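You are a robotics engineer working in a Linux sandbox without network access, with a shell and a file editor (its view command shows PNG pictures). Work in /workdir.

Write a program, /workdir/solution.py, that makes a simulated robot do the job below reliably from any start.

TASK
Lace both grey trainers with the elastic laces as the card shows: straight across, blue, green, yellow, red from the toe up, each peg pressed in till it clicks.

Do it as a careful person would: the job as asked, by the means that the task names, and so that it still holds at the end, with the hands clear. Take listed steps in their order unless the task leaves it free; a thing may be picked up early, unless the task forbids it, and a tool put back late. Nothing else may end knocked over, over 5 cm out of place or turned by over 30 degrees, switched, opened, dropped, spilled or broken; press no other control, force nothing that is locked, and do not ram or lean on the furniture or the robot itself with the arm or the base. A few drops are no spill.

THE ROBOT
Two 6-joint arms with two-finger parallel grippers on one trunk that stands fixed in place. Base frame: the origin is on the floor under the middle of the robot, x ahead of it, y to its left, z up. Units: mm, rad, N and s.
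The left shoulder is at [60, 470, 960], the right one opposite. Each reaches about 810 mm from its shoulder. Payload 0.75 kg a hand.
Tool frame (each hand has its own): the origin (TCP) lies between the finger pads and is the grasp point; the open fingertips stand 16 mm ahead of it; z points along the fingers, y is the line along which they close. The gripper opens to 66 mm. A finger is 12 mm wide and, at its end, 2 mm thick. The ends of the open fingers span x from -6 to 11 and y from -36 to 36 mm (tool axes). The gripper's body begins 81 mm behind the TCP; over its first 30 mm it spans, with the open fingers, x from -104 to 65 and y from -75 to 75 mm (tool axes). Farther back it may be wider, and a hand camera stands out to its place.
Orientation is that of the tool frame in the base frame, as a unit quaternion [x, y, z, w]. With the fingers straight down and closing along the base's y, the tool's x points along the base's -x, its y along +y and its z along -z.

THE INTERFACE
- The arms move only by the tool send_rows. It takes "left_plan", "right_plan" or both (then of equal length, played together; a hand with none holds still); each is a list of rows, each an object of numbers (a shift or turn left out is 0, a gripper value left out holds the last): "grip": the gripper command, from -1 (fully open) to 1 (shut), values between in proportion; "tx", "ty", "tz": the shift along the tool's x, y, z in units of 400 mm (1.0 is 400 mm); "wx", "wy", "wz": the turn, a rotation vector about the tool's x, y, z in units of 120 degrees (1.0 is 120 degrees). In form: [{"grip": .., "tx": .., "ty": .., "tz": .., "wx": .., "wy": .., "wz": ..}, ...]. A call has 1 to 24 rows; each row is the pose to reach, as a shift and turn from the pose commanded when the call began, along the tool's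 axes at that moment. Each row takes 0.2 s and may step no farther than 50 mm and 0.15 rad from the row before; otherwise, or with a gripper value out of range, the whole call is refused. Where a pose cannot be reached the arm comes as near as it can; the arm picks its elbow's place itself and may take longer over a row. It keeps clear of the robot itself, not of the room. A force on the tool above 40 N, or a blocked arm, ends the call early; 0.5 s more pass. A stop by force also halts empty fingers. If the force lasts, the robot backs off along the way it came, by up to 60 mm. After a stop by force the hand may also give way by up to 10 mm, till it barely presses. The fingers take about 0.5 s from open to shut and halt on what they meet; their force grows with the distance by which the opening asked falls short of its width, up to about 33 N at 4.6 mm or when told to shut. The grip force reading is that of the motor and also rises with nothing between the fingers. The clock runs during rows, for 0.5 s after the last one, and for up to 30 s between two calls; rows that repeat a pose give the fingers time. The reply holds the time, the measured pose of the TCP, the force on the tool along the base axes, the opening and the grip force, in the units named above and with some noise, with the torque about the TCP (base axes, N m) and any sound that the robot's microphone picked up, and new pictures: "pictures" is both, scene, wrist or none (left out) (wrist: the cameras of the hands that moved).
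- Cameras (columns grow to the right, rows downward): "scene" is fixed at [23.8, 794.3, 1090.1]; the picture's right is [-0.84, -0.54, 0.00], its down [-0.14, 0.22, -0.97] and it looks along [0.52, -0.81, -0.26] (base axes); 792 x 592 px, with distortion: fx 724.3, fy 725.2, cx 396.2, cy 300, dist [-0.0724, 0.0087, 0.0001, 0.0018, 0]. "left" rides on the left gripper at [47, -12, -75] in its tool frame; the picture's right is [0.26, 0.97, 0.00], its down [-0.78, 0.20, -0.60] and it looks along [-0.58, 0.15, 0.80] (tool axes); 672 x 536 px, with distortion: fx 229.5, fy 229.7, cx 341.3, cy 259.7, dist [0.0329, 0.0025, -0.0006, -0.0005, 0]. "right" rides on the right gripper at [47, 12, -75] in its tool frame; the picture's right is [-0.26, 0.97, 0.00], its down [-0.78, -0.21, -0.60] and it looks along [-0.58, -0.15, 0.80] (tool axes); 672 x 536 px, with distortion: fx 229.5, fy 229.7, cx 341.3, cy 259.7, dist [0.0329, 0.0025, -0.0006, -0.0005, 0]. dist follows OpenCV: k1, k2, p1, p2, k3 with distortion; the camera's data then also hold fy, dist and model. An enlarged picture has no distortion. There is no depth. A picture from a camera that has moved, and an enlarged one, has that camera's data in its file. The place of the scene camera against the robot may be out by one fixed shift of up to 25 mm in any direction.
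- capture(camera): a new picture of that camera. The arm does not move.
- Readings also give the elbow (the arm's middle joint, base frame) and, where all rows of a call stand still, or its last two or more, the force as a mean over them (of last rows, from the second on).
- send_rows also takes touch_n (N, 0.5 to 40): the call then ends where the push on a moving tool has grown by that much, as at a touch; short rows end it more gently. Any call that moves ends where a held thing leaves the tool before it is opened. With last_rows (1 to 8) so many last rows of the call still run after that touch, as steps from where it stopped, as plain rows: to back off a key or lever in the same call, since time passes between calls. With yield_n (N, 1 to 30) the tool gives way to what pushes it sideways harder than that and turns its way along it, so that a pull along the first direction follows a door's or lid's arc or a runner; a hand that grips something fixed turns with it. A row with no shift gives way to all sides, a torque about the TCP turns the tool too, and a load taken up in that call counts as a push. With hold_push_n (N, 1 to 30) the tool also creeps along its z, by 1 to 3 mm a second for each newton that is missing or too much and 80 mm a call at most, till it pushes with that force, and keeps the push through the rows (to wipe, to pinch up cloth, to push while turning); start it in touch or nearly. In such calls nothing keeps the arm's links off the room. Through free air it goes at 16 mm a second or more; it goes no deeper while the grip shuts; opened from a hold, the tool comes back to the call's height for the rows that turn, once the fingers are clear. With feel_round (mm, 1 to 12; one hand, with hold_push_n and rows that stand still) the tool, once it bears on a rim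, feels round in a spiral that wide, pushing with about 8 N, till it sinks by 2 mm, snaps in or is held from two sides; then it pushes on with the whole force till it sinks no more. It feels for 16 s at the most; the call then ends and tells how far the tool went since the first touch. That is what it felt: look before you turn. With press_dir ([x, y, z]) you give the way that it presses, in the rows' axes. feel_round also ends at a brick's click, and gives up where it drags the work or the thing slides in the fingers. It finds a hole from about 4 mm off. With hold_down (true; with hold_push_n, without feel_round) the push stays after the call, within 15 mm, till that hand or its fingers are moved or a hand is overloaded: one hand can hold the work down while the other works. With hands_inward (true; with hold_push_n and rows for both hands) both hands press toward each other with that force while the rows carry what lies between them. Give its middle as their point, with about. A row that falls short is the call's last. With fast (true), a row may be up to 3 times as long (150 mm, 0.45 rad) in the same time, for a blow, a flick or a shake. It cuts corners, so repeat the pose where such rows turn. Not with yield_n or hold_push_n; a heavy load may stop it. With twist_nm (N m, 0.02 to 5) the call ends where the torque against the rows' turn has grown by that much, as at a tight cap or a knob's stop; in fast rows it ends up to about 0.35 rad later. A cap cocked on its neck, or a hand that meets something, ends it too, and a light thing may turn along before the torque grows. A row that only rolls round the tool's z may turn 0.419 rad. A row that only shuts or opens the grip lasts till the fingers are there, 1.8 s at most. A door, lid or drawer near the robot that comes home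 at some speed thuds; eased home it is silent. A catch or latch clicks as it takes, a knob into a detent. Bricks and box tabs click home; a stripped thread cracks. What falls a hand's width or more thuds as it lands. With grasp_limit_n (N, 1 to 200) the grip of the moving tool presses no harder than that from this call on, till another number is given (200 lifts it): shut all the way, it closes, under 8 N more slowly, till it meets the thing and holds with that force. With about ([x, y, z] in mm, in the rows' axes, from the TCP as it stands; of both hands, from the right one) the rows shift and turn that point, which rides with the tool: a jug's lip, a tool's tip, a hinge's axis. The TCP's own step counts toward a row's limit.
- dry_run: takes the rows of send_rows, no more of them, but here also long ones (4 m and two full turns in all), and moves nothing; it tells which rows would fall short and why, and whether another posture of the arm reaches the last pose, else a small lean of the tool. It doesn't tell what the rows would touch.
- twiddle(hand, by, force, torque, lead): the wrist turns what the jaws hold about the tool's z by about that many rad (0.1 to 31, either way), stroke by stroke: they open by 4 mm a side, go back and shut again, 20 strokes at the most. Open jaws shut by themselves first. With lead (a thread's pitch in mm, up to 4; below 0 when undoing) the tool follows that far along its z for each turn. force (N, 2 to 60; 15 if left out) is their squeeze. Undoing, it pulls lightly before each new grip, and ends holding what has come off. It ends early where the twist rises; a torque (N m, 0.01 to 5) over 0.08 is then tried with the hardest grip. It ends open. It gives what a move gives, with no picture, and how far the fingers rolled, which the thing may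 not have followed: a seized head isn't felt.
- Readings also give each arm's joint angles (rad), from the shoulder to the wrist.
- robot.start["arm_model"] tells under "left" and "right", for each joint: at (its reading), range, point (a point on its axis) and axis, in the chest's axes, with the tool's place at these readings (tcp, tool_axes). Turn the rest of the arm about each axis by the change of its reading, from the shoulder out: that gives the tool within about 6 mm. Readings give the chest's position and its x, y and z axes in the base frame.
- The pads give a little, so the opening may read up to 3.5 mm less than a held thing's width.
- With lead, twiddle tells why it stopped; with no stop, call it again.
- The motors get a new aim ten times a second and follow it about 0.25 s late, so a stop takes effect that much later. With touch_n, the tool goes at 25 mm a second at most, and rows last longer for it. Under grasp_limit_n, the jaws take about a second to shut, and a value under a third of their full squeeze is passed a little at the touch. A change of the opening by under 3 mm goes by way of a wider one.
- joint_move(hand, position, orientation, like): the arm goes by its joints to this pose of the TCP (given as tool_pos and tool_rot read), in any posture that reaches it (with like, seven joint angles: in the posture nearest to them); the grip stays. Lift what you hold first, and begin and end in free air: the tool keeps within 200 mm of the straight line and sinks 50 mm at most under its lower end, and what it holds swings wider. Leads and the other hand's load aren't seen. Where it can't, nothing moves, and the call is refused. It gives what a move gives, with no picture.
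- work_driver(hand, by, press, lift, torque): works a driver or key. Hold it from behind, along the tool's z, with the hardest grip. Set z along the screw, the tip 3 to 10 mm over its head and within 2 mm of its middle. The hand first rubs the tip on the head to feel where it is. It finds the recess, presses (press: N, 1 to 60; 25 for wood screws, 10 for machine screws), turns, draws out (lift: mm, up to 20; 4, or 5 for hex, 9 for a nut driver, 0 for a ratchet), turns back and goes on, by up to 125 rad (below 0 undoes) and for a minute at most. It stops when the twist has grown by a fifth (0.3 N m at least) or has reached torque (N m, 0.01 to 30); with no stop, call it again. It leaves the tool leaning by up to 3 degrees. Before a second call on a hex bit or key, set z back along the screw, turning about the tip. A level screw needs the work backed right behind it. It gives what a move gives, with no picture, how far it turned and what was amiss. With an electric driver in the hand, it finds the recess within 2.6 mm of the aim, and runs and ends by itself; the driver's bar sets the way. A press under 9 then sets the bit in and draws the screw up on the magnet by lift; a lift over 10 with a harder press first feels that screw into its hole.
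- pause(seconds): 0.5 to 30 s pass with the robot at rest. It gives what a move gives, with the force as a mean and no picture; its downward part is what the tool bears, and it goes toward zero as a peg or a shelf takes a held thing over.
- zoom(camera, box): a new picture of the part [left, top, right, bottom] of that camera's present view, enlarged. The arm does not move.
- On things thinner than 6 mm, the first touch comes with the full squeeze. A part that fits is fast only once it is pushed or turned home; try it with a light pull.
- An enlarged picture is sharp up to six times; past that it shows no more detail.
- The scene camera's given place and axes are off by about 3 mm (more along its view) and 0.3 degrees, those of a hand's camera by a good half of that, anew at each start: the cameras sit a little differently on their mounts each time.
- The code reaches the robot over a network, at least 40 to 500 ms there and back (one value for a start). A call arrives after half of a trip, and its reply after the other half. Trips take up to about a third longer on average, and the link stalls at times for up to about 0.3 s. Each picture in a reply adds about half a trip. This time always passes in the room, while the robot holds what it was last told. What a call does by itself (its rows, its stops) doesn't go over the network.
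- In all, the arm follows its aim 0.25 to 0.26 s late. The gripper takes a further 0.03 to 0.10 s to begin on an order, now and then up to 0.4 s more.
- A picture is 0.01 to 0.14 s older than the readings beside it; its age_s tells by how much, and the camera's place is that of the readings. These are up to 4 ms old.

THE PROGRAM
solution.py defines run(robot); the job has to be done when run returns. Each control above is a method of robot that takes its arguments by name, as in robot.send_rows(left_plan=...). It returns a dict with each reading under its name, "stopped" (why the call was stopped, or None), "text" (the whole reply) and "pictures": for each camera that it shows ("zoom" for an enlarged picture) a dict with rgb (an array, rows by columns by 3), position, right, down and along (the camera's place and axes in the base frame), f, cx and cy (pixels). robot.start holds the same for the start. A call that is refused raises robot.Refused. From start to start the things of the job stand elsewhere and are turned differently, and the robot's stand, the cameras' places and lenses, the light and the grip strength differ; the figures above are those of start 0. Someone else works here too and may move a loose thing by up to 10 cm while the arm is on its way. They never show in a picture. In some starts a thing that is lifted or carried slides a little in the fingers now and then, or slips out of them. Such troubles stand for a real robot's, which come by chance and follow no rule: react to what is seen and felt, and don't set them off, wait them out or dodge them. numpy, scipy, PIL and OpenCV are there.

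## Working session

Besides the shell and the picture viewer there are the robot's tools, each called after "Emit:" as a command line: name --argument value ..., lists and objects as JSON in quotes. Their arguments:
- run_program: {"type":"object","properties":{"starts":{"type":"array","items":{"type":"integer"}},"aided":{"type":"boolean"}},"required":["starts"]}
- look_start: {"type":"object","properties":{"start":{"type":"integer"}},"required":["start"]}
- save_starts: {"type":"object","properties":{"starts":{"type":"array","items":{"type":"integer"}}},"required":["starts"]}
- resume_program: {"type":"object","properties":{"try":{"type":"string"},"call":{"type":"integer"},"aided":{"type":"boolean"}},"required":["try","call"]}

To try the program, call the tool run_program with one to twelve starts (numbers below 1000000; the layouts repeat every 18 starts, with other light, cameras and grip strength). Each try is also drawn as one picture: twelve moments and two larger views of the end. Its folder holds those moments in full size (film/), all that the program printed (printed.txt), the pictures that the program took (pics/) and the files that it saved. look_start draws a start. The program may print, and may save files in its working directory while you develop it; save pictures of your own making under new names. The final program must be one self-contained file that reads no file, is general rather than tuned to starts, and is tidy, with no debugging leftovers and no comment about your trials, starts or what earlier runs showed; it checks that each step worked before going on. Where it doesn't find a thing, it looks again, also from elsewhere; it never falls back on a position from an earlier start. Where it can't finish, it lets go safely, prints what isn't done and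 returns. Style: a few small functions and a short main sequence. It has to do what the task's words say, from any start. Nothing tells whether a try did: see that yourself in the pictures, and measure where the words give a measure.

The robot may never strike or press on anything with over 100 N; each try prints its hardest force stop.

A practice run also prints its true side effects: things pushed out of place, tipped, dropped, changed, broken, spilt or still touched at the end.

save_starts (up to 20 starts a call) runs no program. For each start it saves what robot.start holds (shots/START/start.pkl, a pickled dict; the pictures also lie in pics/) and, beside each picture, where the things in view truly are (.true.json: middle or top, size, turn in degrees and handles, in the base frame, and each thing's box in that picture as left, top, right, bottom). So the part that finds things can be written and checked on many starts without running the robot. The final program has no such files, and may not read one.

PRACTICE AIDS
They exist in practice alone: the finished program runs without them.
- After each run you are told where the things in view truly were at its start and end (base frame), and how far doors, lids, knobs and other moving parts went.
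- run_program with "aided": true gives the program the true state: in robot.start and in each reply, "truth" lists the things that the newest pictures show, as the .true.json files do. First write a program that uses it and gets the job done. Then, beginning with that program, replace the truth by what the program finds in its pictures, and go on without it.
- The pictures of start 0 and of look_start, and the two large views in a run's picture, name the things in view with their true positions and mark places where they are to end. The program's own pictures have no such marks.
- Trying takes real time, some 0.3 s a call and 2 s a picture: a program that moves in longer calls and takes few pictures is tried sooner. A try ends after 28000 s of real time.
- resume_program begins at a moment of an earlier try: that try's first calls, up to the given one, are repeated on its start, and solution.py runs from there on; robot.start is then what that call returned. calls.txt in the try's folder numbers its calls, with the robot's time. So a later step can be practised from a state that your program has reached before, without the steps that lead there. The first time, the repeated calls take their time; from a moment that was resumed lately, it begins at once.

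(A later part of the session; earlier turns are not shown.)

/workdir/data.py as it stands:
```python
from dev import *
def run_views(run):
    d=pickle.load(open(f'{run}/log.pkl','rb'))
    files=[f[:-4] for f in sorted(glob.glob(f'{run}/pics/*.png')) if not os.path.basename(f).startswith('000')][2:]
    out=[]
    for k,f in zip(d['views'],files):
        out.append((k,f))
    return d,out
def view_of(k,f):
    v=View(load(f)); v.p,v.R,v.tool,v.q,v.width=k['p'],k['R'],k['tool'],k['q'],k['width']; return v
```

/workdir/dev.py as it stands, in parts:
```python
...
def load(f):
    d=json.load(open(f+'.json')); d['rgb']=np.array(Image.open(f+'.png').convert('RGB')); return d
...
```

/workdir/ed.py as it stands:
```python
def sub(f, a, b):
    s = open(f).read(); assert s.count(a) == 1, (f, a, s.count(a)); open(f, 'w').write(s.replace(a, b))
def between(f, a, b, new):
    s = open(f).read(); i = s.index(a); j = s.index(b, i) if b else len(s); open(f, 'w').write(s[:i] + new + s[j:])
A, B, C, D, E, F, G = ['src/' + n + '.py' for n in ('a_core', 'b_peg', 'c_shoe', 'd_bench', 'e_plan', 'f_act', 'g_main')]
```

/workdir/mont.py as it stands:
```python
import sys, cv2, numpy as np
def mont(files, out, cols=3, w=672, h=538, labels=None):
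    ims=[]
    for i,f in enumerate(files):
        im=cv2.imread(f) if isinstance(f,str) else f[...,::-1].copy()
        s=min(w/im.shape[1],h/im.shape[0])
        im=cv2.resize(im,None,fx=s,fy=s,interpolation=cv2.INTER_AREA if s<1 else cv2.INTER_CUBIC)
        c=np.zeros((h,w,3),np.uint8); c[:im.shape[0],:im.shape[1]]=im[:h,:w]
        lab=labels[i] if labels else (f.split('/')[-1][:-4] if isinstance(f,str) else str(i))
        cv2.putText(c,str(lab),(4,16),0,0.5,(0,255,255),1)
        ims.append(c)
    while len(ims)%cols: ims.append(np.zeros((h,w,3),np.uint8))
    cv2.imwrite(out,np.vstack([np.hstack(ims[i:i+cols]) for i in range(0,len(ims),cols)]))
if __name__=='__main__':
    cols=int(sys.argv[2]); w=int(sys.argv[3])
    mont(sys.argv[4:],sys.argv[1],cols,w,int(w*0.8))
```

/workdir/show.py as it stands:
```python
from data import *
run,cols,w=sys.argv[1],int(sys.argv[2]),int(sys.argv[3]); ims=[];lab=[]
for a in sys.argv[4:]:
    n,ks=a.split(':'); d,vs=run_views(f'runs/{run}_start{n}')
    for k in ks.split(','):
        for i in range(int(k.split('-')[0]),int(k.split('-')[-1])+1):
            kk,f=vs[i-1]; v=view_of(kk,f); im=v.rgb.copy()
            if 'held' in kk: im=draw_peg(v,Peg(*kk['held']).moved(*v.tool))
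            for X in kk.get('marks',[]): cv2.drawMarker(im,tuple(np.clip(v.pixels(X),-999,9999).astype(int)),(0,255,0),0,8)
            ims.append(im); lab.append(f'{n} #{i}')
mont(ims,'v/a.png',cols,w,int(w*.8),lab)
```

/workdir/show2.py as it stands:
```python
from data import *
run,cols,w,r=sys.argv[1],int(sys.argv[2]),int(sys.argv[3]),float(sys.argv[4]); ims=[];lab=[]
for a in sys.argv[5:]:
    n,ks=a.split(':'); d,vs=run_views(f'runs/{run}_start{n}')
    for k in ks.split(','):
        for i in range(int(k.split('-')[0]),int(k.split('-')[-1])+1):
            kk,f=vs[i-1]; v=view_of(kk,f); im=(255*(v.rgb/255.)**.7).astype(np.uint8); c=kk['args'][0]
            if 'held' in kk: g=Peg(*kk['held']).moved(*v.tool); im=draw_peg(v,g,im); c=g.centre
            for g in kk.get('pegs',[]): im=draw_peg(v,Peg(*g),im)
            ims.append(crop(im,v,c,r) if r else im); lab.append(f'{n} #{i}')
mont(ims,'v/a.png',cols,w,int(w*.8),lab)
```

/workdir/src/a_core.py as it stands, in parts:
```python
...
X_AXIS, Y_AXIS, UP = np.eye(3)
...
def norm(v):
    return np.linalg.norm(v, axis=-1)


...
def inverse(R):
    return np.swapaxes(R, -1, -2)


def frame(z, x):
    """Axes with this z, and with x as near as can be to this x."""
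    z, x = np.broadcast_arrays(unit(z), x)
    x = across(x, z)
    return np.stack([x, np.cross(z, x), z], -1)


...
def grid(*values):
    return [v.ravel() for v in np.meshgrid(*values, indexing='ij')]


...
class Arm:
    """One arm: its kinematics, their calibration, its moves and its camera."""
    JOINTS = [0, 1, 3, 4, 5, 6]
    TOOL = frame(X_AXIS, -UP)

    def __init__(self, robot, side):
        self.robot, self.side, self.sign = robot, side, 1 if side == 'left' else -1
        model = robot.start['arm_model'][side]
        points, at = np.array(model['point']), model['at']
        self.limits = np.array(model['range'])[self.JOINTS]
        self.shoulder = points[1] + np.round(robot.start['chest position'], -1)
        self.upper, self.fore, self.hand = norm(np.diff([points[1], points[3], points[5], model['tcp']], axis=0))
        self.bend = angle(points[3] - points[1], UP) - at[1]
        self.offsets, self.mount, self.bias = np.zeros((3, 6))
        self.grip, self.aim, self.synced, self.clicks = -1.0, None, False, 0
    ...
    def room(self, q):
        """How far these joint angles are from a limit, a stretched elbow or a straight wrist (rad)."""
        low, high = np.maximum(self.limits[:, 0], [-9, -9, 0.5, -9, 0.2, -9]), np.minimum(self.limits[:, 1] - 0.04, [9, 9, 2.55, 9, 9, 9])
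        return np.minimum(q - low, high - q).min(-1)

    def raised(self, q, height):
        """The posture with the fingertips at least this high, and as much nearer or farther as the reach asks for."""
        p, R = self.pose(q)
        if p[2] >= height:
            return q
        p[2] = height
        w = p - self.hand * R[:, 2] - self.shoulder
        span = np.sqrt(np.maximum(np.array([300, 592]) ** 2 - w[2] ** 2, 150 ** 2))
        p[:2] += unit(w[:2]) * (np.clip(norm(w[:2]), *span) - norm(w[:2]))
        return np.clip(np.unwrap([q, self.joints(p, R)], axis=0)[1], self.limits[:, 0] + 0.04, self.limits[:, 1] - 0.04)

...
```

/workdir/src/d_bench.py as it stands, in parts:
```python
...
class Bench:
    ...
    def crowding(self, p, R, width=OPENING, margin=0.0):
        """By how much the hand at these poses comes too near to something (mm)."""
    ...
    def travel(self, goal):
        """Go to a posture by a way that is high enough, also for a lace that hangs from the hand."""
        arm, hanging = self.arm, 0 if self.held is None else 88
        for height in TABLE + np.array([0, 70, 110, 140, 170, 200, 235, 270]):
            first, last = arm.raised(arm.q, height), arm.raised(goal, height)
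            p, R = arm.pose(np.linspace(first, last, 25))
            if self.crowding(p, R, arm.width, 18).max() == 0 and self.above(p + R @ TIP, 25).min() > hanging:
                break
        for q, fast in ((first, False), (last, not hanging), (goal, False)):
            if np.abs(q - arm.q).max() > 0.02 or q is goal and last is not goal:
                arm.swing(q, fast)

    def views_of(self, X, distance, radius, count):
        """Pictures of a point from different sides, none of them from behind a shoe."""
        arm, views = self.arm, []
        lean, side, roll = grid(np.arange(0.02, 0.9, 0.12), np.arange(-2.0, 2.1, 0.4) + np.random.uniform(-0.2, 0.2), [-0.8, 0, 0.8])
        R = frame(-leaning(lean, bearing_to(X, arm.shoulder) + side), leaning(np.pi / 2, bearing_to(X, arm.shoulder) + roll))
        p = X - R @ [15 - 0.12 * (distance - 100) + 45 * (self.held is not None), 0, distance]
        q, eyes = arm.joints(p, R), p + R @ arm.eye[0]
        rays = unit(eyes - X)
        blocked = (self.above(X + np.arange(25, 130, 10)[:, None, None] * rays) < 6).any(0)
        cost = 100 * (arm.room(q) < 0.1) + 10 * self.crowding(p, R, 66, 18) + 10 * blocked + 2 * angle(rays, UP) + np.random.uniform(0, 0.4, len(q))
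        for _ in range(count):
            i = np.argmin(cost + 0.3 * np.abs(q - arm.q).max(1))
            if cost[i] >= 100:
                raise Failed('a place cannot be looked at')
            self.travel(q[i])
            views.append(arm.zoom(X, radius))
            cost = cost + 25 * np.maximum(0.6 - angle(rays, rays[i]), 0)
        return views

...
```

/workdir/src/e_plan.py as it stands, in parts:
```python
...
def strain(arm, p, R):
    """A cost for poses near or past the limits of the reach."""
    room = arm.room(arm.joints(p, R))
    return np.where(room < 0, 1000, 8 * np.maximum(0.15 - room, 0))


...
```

```bash
cd /workdir && python - <<'E'
from ed import *
sub(A,"    def raised(self, q, height):",'''    def near_stand(self, p, R):
        """By how much the hand at these poses comes too near to the beam that bears the arms, or to its own shoulder (mm)."""
        X = p[..., None, :] + self.CORNERS @ inverse(R) - self.shoulder
        beam = np.hypot(np.maximum(X[..., 0] - 100, 0), np.maximum(X[..., 2] + 140, 0))
        return np.maximum(np.maximum(33 - beam, 115 - norm(X[..., :2])).max(-1), 0)

    def raised(self, q, height):''')
sub(A,"    TOOL = frame(X_AXIS, -UP)\n","""    TOOL = frame(X_AXIS, -UP)
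    CORNERS = np.hstack([grid([4], [-35, 35], [16, -10]), grid([-22, 22], [-60, 60], [-46]), grid([-30, 30], [-75, 75], [-81]),
                         grid([66], [0], [-70]), grid([-104], [-24, 24], [-100, -135]), grid([-45, 45], [-45, 45], [-150])]).T
""")
sub(E,"    return np.where(room < 0, 1000, 8 * np.maximum(0.15 - room, 0))","    return np.where(room < 0, 1000, 8 * np.maximum(0.15 - room, 0) + 3 * arm.near_stand(p, R))")
sub(D,"cost = 100 * (arm.room(q) < 0.1) + 10 *","cost = 100 * (arm.room(q) < 0.1) + 30 * arm.near_stand(p, R) + 10 *")
sub(D,"if self.crowding(p, R, arm.width, 18).max() == 0 and","if (self.crowding(p, R, arm.width, 18) + arm.near_stand(p, R)).max() == 0 and")
E
cat > t38.py <<'E'
from dev import *
hit,free,sh=pickle.load(open(f'body3.pkl','rb')); hit+=pickle.load(open(f'body5.pkl','rb'))[0]
class A: CORNERS=Arm.CORNERS
out=[]
for p,R in hit:
    A.shoulder=sh*[1,np.sign(p[1]),1]; out.append(Arm.near_stand(A,p,R))
print(np.percentile(out,[0,5,25,50,75,100]))
E
python t38.py; python show.py 022 4 380 6:106-116; python - <<'E'
import json,glob
for f in glob.glob(f'/workdir/shots/6/pics/*scene*.true.json'):
    d=json.load(open(f)); print(str(d)[:200])
E
```

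```text
[ 0.    0.    6.56  9.32 15.19 64.77]
{'time_s': 0.0, 'things': [{'name': 'blue elastic lace', 'centre': [450.0, 370.0, 745.0], 'corners': [[443.0, 390.0, 746.0], [459.0, 350.0, 746.0], [459.0, 350.0, 746.0], [443.0, 390.0, 746.0]], 'top_
```

View /workdir/v/a.png

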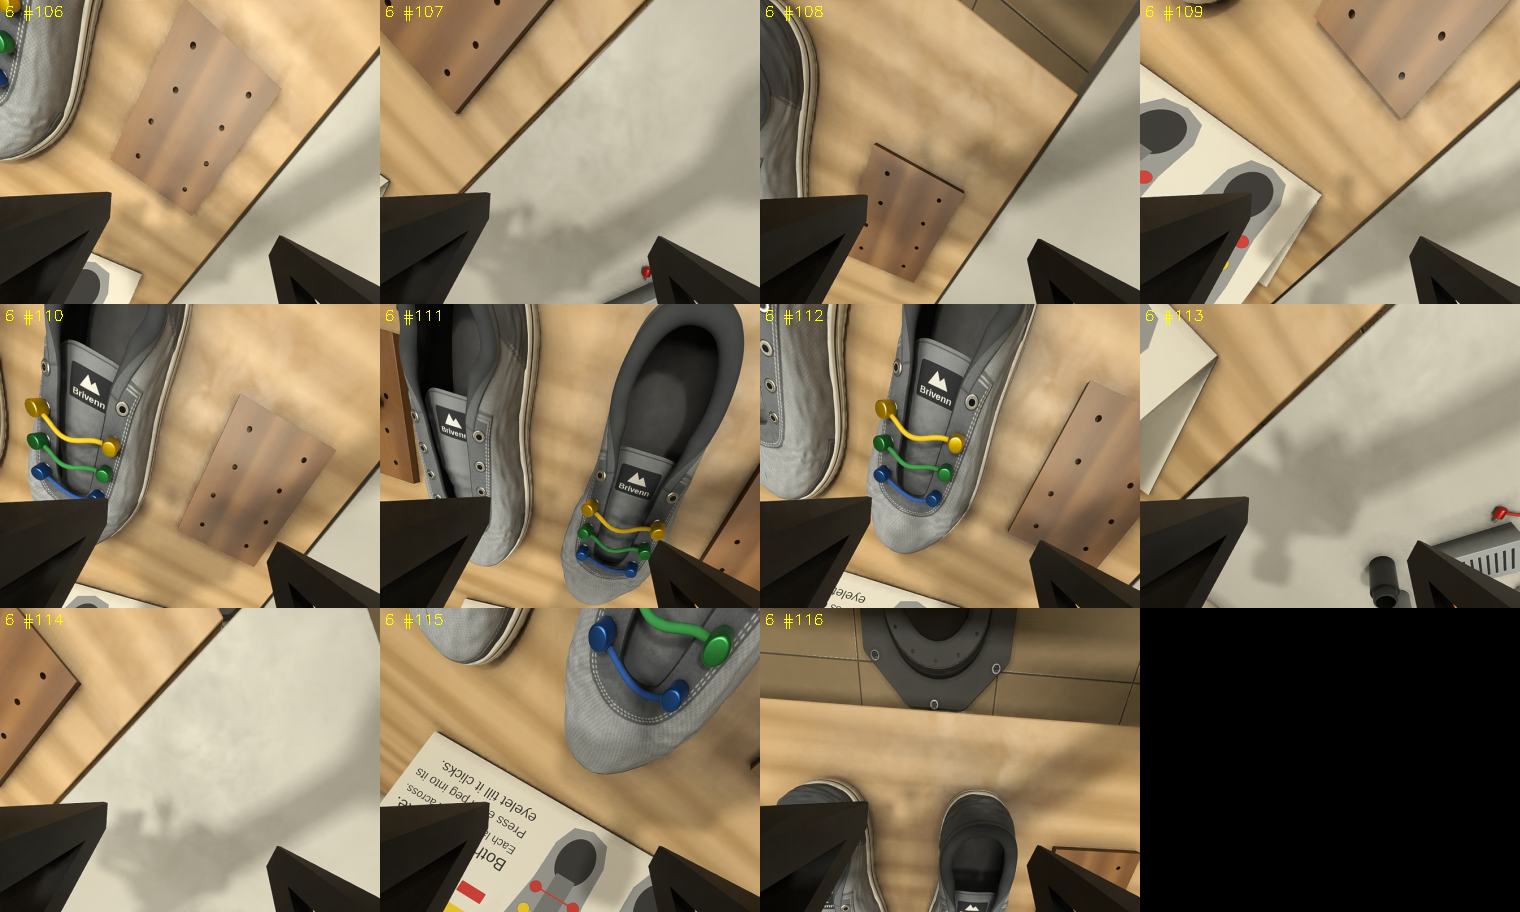

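```bash
cd /workdir && ls shots; python - <<'E'
import json,glob,pickle
import numpy as np
from mont import mont
from PIL import Image
ims=[];lab=[]
for n in range(18):
    L={}
    for f in glob.glob(f'/workdir/shots/{n}/pics/*.true.json'):
        for t in json.load(open(f))['things']:
            if 'elastic' in t['name']: L[(t['name'][0],*map(int,t['centre']))]=1
    print(n,' '.join('%s%d,%d'%k[:3] for k in sorted(L,key=lambda k:-k[2])))
    for f in glob.glob(f'/workdir/shots/{n}/pics/*scene.png'): ims.append(np.array(Image.open(f).convert('RGB'))[150:]); lab.append(str(n))
mont(ims[:9],'v/a.png',3,640,357,lab[:9]); mont(ims[9:],'v/b.png',3,640,357,lab[9:])
E
```

```text
0
1
10
11
12
13
14
15
16
17
2
3
4
5
6
7
8
9
0 b446,368 y385,328 g496,265 y554,-94 b472,-139 g407,-194
1 b423,339 g489,338 y380,320 g606,-168 b416,-227 y456,-234
2 g488,426 b427,341 y327,225 y480,-158 b543,-176 g592,-217
3 g437,338 b569,336 y272,305 b233,-134 y399,-183 g474,-283
4 g480,434 y352,314 b302,224 g356,-165 y485,-236 b395,-265
5 b375,465 y287,381 g432,370 g443,-60 y357,-102 b281,-186
6 b450,370 y392,272 g640,261 g402,-205 y492,-225 b533,-342
7 y274,440 g415,412 b285,361 g296,-58 y395,-72 b418,-197
8 g637,339 y332,323 b301,318 g363,-189 b362,-215 y449,-234
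9 b326,342 g487,291 y592,270 b309,-228 g238,-230 y378,-240
10 g463,315 y321,291 b629,247 g344,-206 y428,-221 b383,-330
11 b382,402 g447,400 y582,321 b375,-141 g308,-170 y396,-209
12 g469,486 b416,437 y333,386 b424,-26 g351,-74 y447,-123
13 y351,373 g580,282 b539,230 y452,-175 b394,-192 g598,-215
14 g481,286 y273,286 b587,244 b384,-135 g348,-204 y458,-224
15 g494,295 y289,217 b447,184 g298,-278 y399,-282 b377,-336
16 b361,312 y300,256 g532,178 b370,-194 g291,-254 y406,-264
17 y377,305 b632,264 g510,199 g325,-201 y456,-242
```

View /workdir/v/a.png

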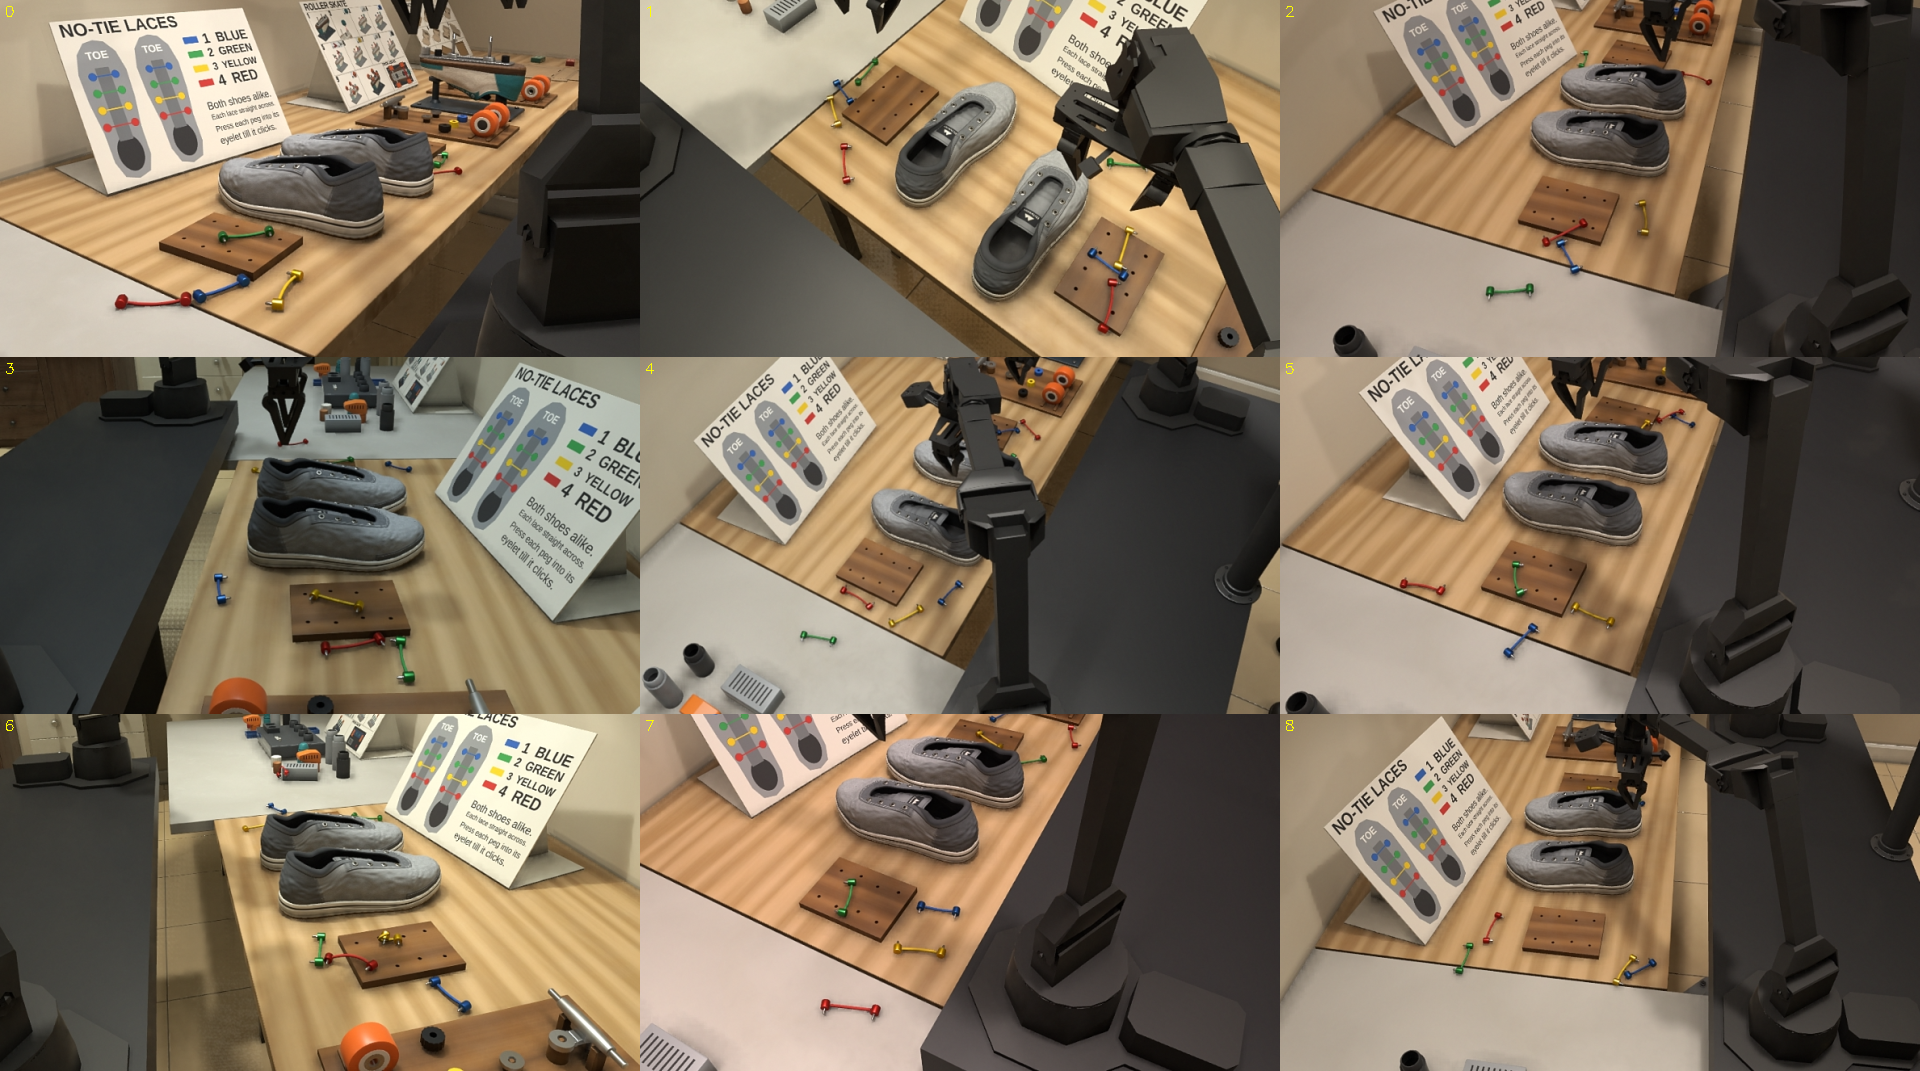

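View /workdir/v/b.png

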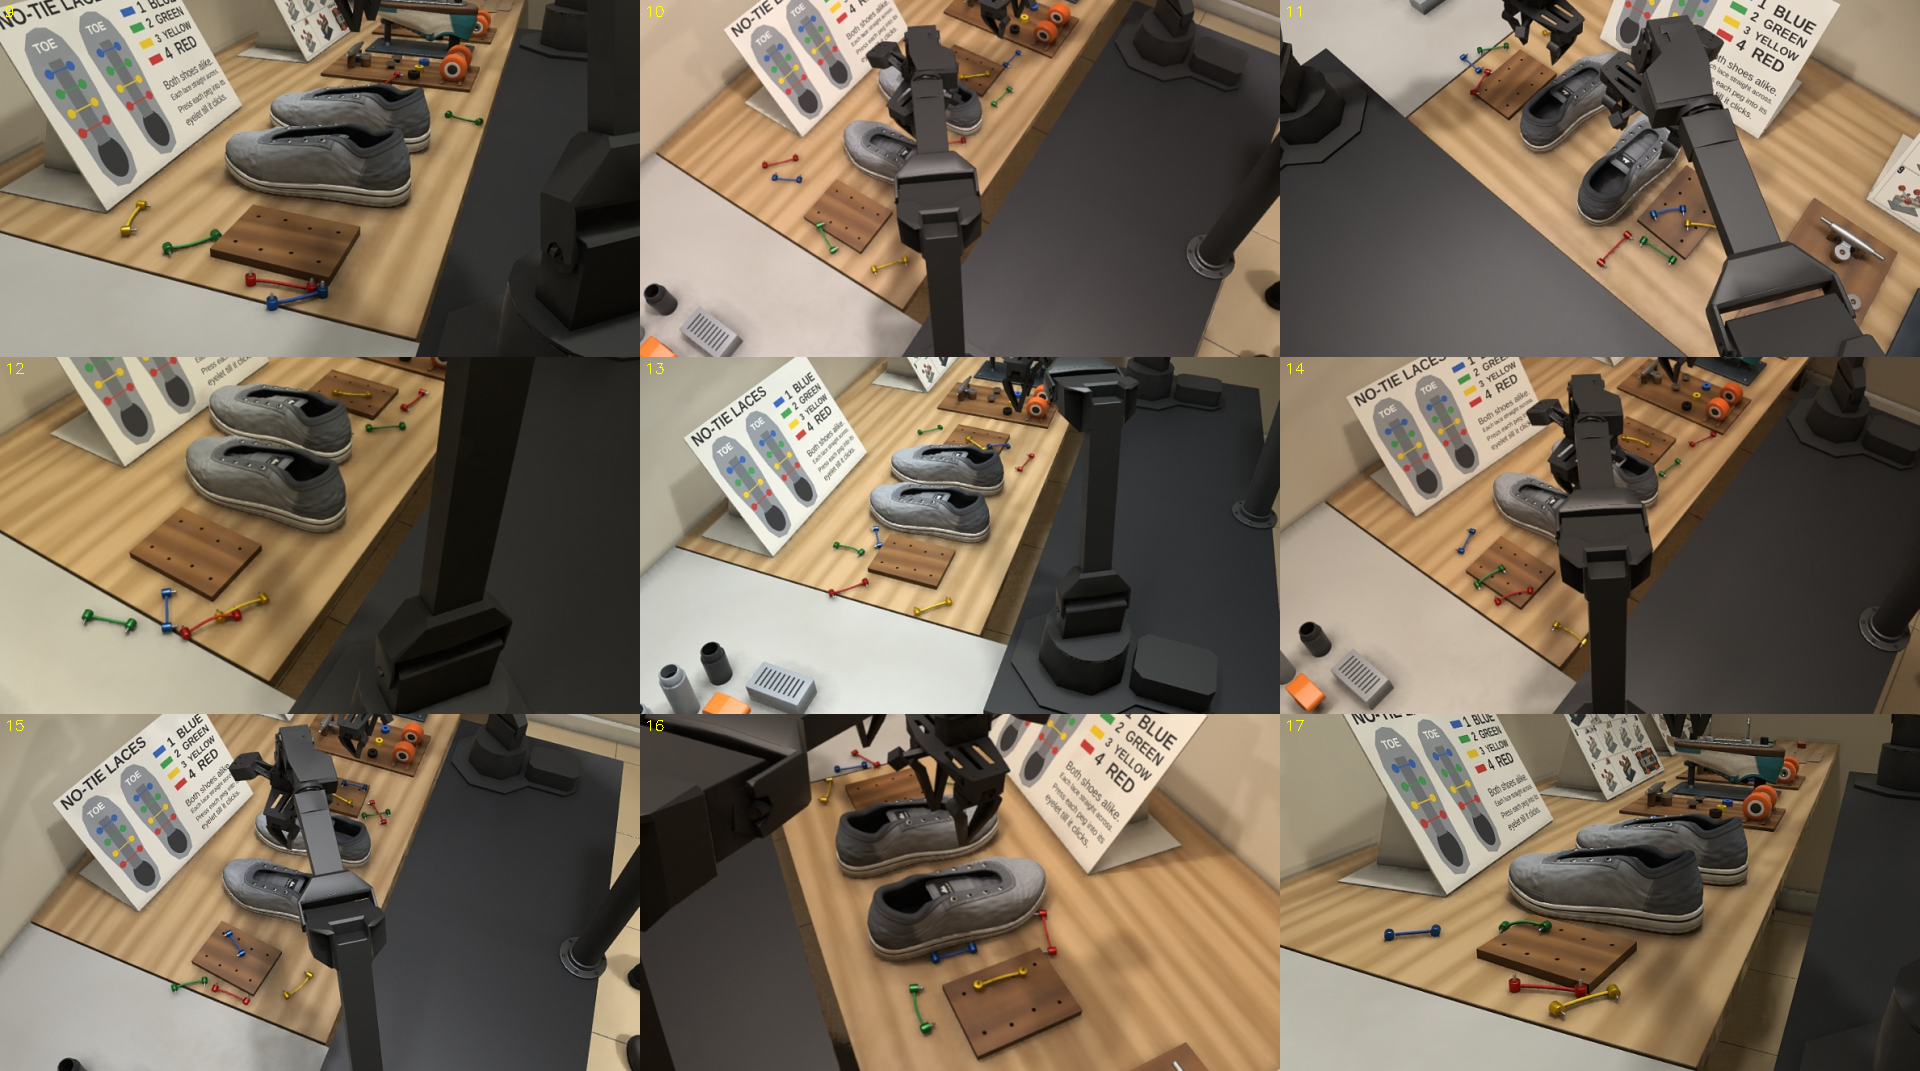

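```bash
cd /workdir
python - <<'E'
from data import *
import collections
c=collections.Counter()
for n in range(8):
    d,vs=run_views(f'runs/022_start{n}')
    for k,f in vs: c[tuple(k['by'])]+=1
print(c)
E
grep -h -B7 -E "FAILED (a pose|the peg sits|the grip missed)" runs/022_start[0126]/log.txt | grep -v "shoe \[" | cut -c1-190
```

```text
Counter({('views_of', 'inspect', 'find_lace'): 260, ('check_hold', 'press_in', 'lace'): 134, ('pick', 'lace', 'run'): 95, ('calibrate', 'run', '<module>'): 80, ('views_of', 'survey', 'places'): 69, ('check_hold', 'bring_first', 'press_in'): 38, ('views_of', 'find_shoe', 'bring_first'): 27, ('views_of', 'survey', 'look_round'): 23, ('find_shoes', 'run', '<module>'): 21, ('check_hold', 'lace', 'run'): 8, ('views_of', 'find_shoe', 'inspect'): 5})
366 #40   press 0 [[-0.4 -0.8 -11.3] 5 [-0.6 -0.7 -8.6] [-0.7 0.3 -8.3] [-0.1 -0.3 -6.5] [-0.4 0.0 -6.3] [-0.7 0.1 -6.4] [-0.7 0.1 -6.3] [-0.8 0.4 -6.5]] 22.0 False
368 #41   held [ 1.8  0.1 13.2] was [ 1.7 13.6] [80. 79.  1.] 1 10.2 true [ 0.3  3.6 -0.9] tilt 14/13
368 #41   seat 3 [11. 11.]
378 #41   press 0 [[-0.5 0.2 -10.7] 0 [0.3 0.3 -8.3] [-1.0 1.8 -7.6] [-1.3 1.7 -7.9] [-2.1 1.6 -7.8] [-2.6 1.2 -8.2] [-2.4 1.0 -8.3] [-2.5 1.0 -8.5]] 19.0 False
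380 #42   held [ 1.8  0.1 13. ] was [ 1.8 13.2] [83. 80.  1.] 1 10.2 true [ 0.4  4.  -1.2] tilt 13/15
380 #42  FAILED the peg sits too badly in the hand
--
670 #70   at [-1.7  0.8 -2.9] 5 width 10.7
681 #71   held [ 3.6  0.1 15.1] was [ 4.5 16.6] [92. 95.  2.] 4 10.6 
698 #73   held [ 4.2  0.1 14.4] was [ 3.6 15.1] [97. 92.  3.] 4 10.6 
698 #73  FAILED the peg sits too badly in the hand
--
708 #75  see red ['(-72 -3 -13|0.3 -0.7 -0.6|0.3 -0.5 0.8)', '(-45 -45 -1|-0.5 0.5 -0.7|-0.4 0.6 0.7)'] 0
708 #75   plan True 9.6 0.0 roll 120 slant 55 flip 0 lean 42
708 #75   plan False 9.8 2.6 roll 110 slant 75 flip 0 lean 61
708 #75  take 7 True roll 120 slant 55 flip 0 lean 42
716 #76   track [-0.5 -1.2 -0.9] 10
724 #76   at [ 0.9 -0.7 -0.7] 2 width 0.1
724 #76  FAILED the grip missed the peg
--
818 #86   plan True 10.9 3.5 roll -120 slant 65 flip 0 lean 44
818 #86   plan True 7.8 1.7 roll 90 slant 75 flip 0 lean 5
818 #86   plan False 2.2 1000.0 roll -80 slant 115 flip 1 lean 57
818 #86   plan False 2.3 3.5 roll 60 slant 115 flip 0 lean 44
818 #86  take 7 True roll 90 slant 75 flip 0 lean 5
824 #87   track [ 0.1 -0.3  0. ] 11
835 #87   at [ 1.   3.  -4.4] 5 width 0.0
835 #87  FAILED the grip missed the peg
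--
530 #63  see green ['(14 -27 4|-0.2 0.1 -1.0|0.1 1.0 0.1)', '(25 31 2|-1.0 -0.2 -0.2|0.2 -1.0 0.2)'] 208
530 #63   seated 3 [0.7 0.4 0.2]
530 #63   plan True 4.1 2.6 roll -70 slant 65 flip 1 lean 34
530 #63   plan False 4.0 0.4 roll -70 slant 85 flip 1 lean 33
530 #63  take 2 True roll -70 slant 65 flip 1 lean 34
539 #64   track [-0.   0.1 -0.1] 11
546 #64   at [-1.   0.2 -0.7] 0 width 15.1
546 #64  FAILED the grip missed the peg
--
863 #95   held [ 2.5  0.  15.5] was [ 2.7 15.8] [57. 55.  1.] 3 10.7 
863 #95   seat 6 [10.  0.]
875 #95   press 1.5 [[0.5 -1.2 -10.5] 4 [-1.3 -2.5 -8.2] [-1.4 -2.6 -5.0] [-1.4 -2.6 -5.1] [-1.4 -3.7 -4.3] [-0.8 -5.1 -3.7] [-0.8 -5.4 -3.0]] 14.0 False
877 #96   held [ 2.2  0.  14.7] was [ 2.5 15.5] [64. 57.  2.] 3 10.7 
877 #96   seat 6 [10.  0.]
877 #96  FAILED a pose is out of reach
--
226 #35   plan True 0.3 2.6 roll -60 slant 65 flip 1 lean 42
226 #35  take 2 True roll -60 slant 65 flip 1 lean 42
230 #36   track [-0.1 -0.  -0. ] 9
234 #36   at [-0.1  1.2 -0.3] 0 width 10.6
239 #37   held [ 4.8  0.1 14.3] was [ 4.4 14.5] [-59. -65.   3.] 1 10.6 true [ 5.8  2.9 -0.1] tilt 13/13
239 #37   seat 2 [20.  0.]
239 #37  FAILED a pose is out of reach
--
601 #76 LACE left green 1
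607 #78  see yellow ['(-169 170 -72|-0.1 0.0 -1.0|1.0 0.3 -0.0)', '(-107 185 -71|-0.3 1.0 0.0|-1.0 -0.3 -0.1)'] 0
607 #78   plan True 0.5 0.3 roll 160 slant 35 flip 0 lean 37
607 #78   plan True 11.7 17.6 roll -120 slant 85 flip 0 lean 38
607 #78  take 5 True roll 160 slant 35 flip 0 lean 37
610 #79   track [-0.1  1.2  0.1] 23
615 #79   at [-0.7  0.4 -1. ] 0 width 15.0
615 #79  FAILED the grip missed the peg
```

```bash
cd /workdir && python show2.py 022 6 300 30 3:68-73,77,84,91 0:69-76 6:79 1:63-64 5:70,78 2:37,63; grep -E "#(7[0-3]|77|84|91) " runs/022_start3/log.txt | cut -c1-200
```

```text
619 #70   held [-1.  -0.1 11.8] was [ 2.7 13.1] [72. 75. 17.] 3 10.9 
619 #70   shoe [[]] [0. 0.] 0.0 []
619 #70   seat 6 [0. 0.]
631 #70   press 0 [[-0.6 -0.1 -10.6] 2 [-0.3 -0.7 -8.0] [-0.5 -1.3 -7.8] [-0.4 -2.3 -7.5] [0.8 -1.3 -1.6] [0.9 -1.7 -1.5] [1.3 -2.6 -0.9] [1.4 -3.0 -0.3]] 24.0 False
633 #71   held [-0.2 -0.  12.4] was [-1.  11.8] [70. 72.  1.] 2 10.3 
633 #71   shoe [[0, 2]] [-1.6  0.3] -0.5 [0.4 0.3]
633 #71   seat 6 [0. 0.]
644 #71   press 0 [[0.6 0.3 -11.1] 1 [0.9 -0.9 -6.8] [-0.2 -0.7 -2.6] [-0.5 -1.3 -2.1] [-0.8 -3.0 -1.6] [-0.8 -3.2 -1.6] [-0.9 -3.5 -1.3] [-1.3 -4.6 -0.4]] 21.0 False
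646 #72   held [-0.  -0.  12.6] was [-0.2 12.4] [68. 70.  6.] 2 10.3 
646 #72   shoe [[0, 2]] [-0.5  0.1] -0.4 [0.3 0.3]
646 #72   seat 6 [0. 0.]
659 #72   press 1.5 [[-1.7 -0.6 -11.2] 5 [-0.2 -3.0 -6.8] [-0.4 -1.6 -3.6] [-3.9 -1.5 -0.2] [-4.0 -2.5 0.2] [-4.1 -3.7 0.4] [-3.9 -5.1 0.6]] 17.0 False
662 #73   held [-0.1 -0.  12.7] was [-0.  12.6] [68. 68.  1.] 2 10.3 
662 #73   shoe [[2]] [ 0.3 -0. ] -0.0 [0.]
662 #73   seat 6 [0. 0.]
673 #73   press -1.5 [[1.3 0.7 -12.2] 2 [1.4 -0.9 -8.4] [0.8 1.3 -4.8] [1.0 0.8 -1.6] [1.8 -0.5 -1.6] [2.4 -1.1 -1.3] [3.0 -2.0 -1.2] [2.2 -4.2 -0.6]] 20.0 False
676 #73  FAILED the peg did not click
676 #73  lay [0.4] (-36 30 18|-0.9 -0.4 -0.4|0.3 -0.9 0.1)
706 #77   held [ 5.2  0.1 14.7] was [ 3.4 15.2] [ -9. -15.   7.] 3 10.5 
706 #77   shoe [[]] [0. 0.] 0.0 []
706 #77   seat 6 [0. 0.]
716 #77   press 0 [[-0.2 0.2 -10.6] 4 [-0.3 -0.5 -6.6] [-0.2 -0.9 -6.2] [-0.0 -1.1 -6.1] [-1.6 -3.9 -4.5]] 17.0 False
794 #84   held [ 5.2  0.1 15.3] was [ 5.3 16.4] [-2. -5.  6.] 3 10.3 
794 #84   shoe [[4]] [-0.1 -0.2] 0.0 [0.]
794 #84   seat 6 [0. 0.]
804 #84   press 0 [[0.1 -0.0 -11.3] 3 [-0.9 -0.8 -7.4] [-0.7 -1.9 -6.9] [-0.4 -2.7 -6.5] [-0.5 -2.9 -6.6] [-1.1 -4.2 -5.2]] 19.0 False
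876 #91   held [ 0.9 -0.  13.2] was [ 2.5 14.1] [42. 45.  7.] 1 10.6 
876 #91   shoe [[3, 4, 5]] [ 0.1 -0.1] -0.0 [0.1 0.  0.1]
876 #91   seat 6 [0. 0.]
883 #91   press 0 [[0.3 0.1 -11.6] 2 [1.1 -0.3 -8.3] [1.2 -0.6 -6.1] [1.2 -0.8 -5.1] [1.2 -0.8 -1.5]] 15.0 True
```

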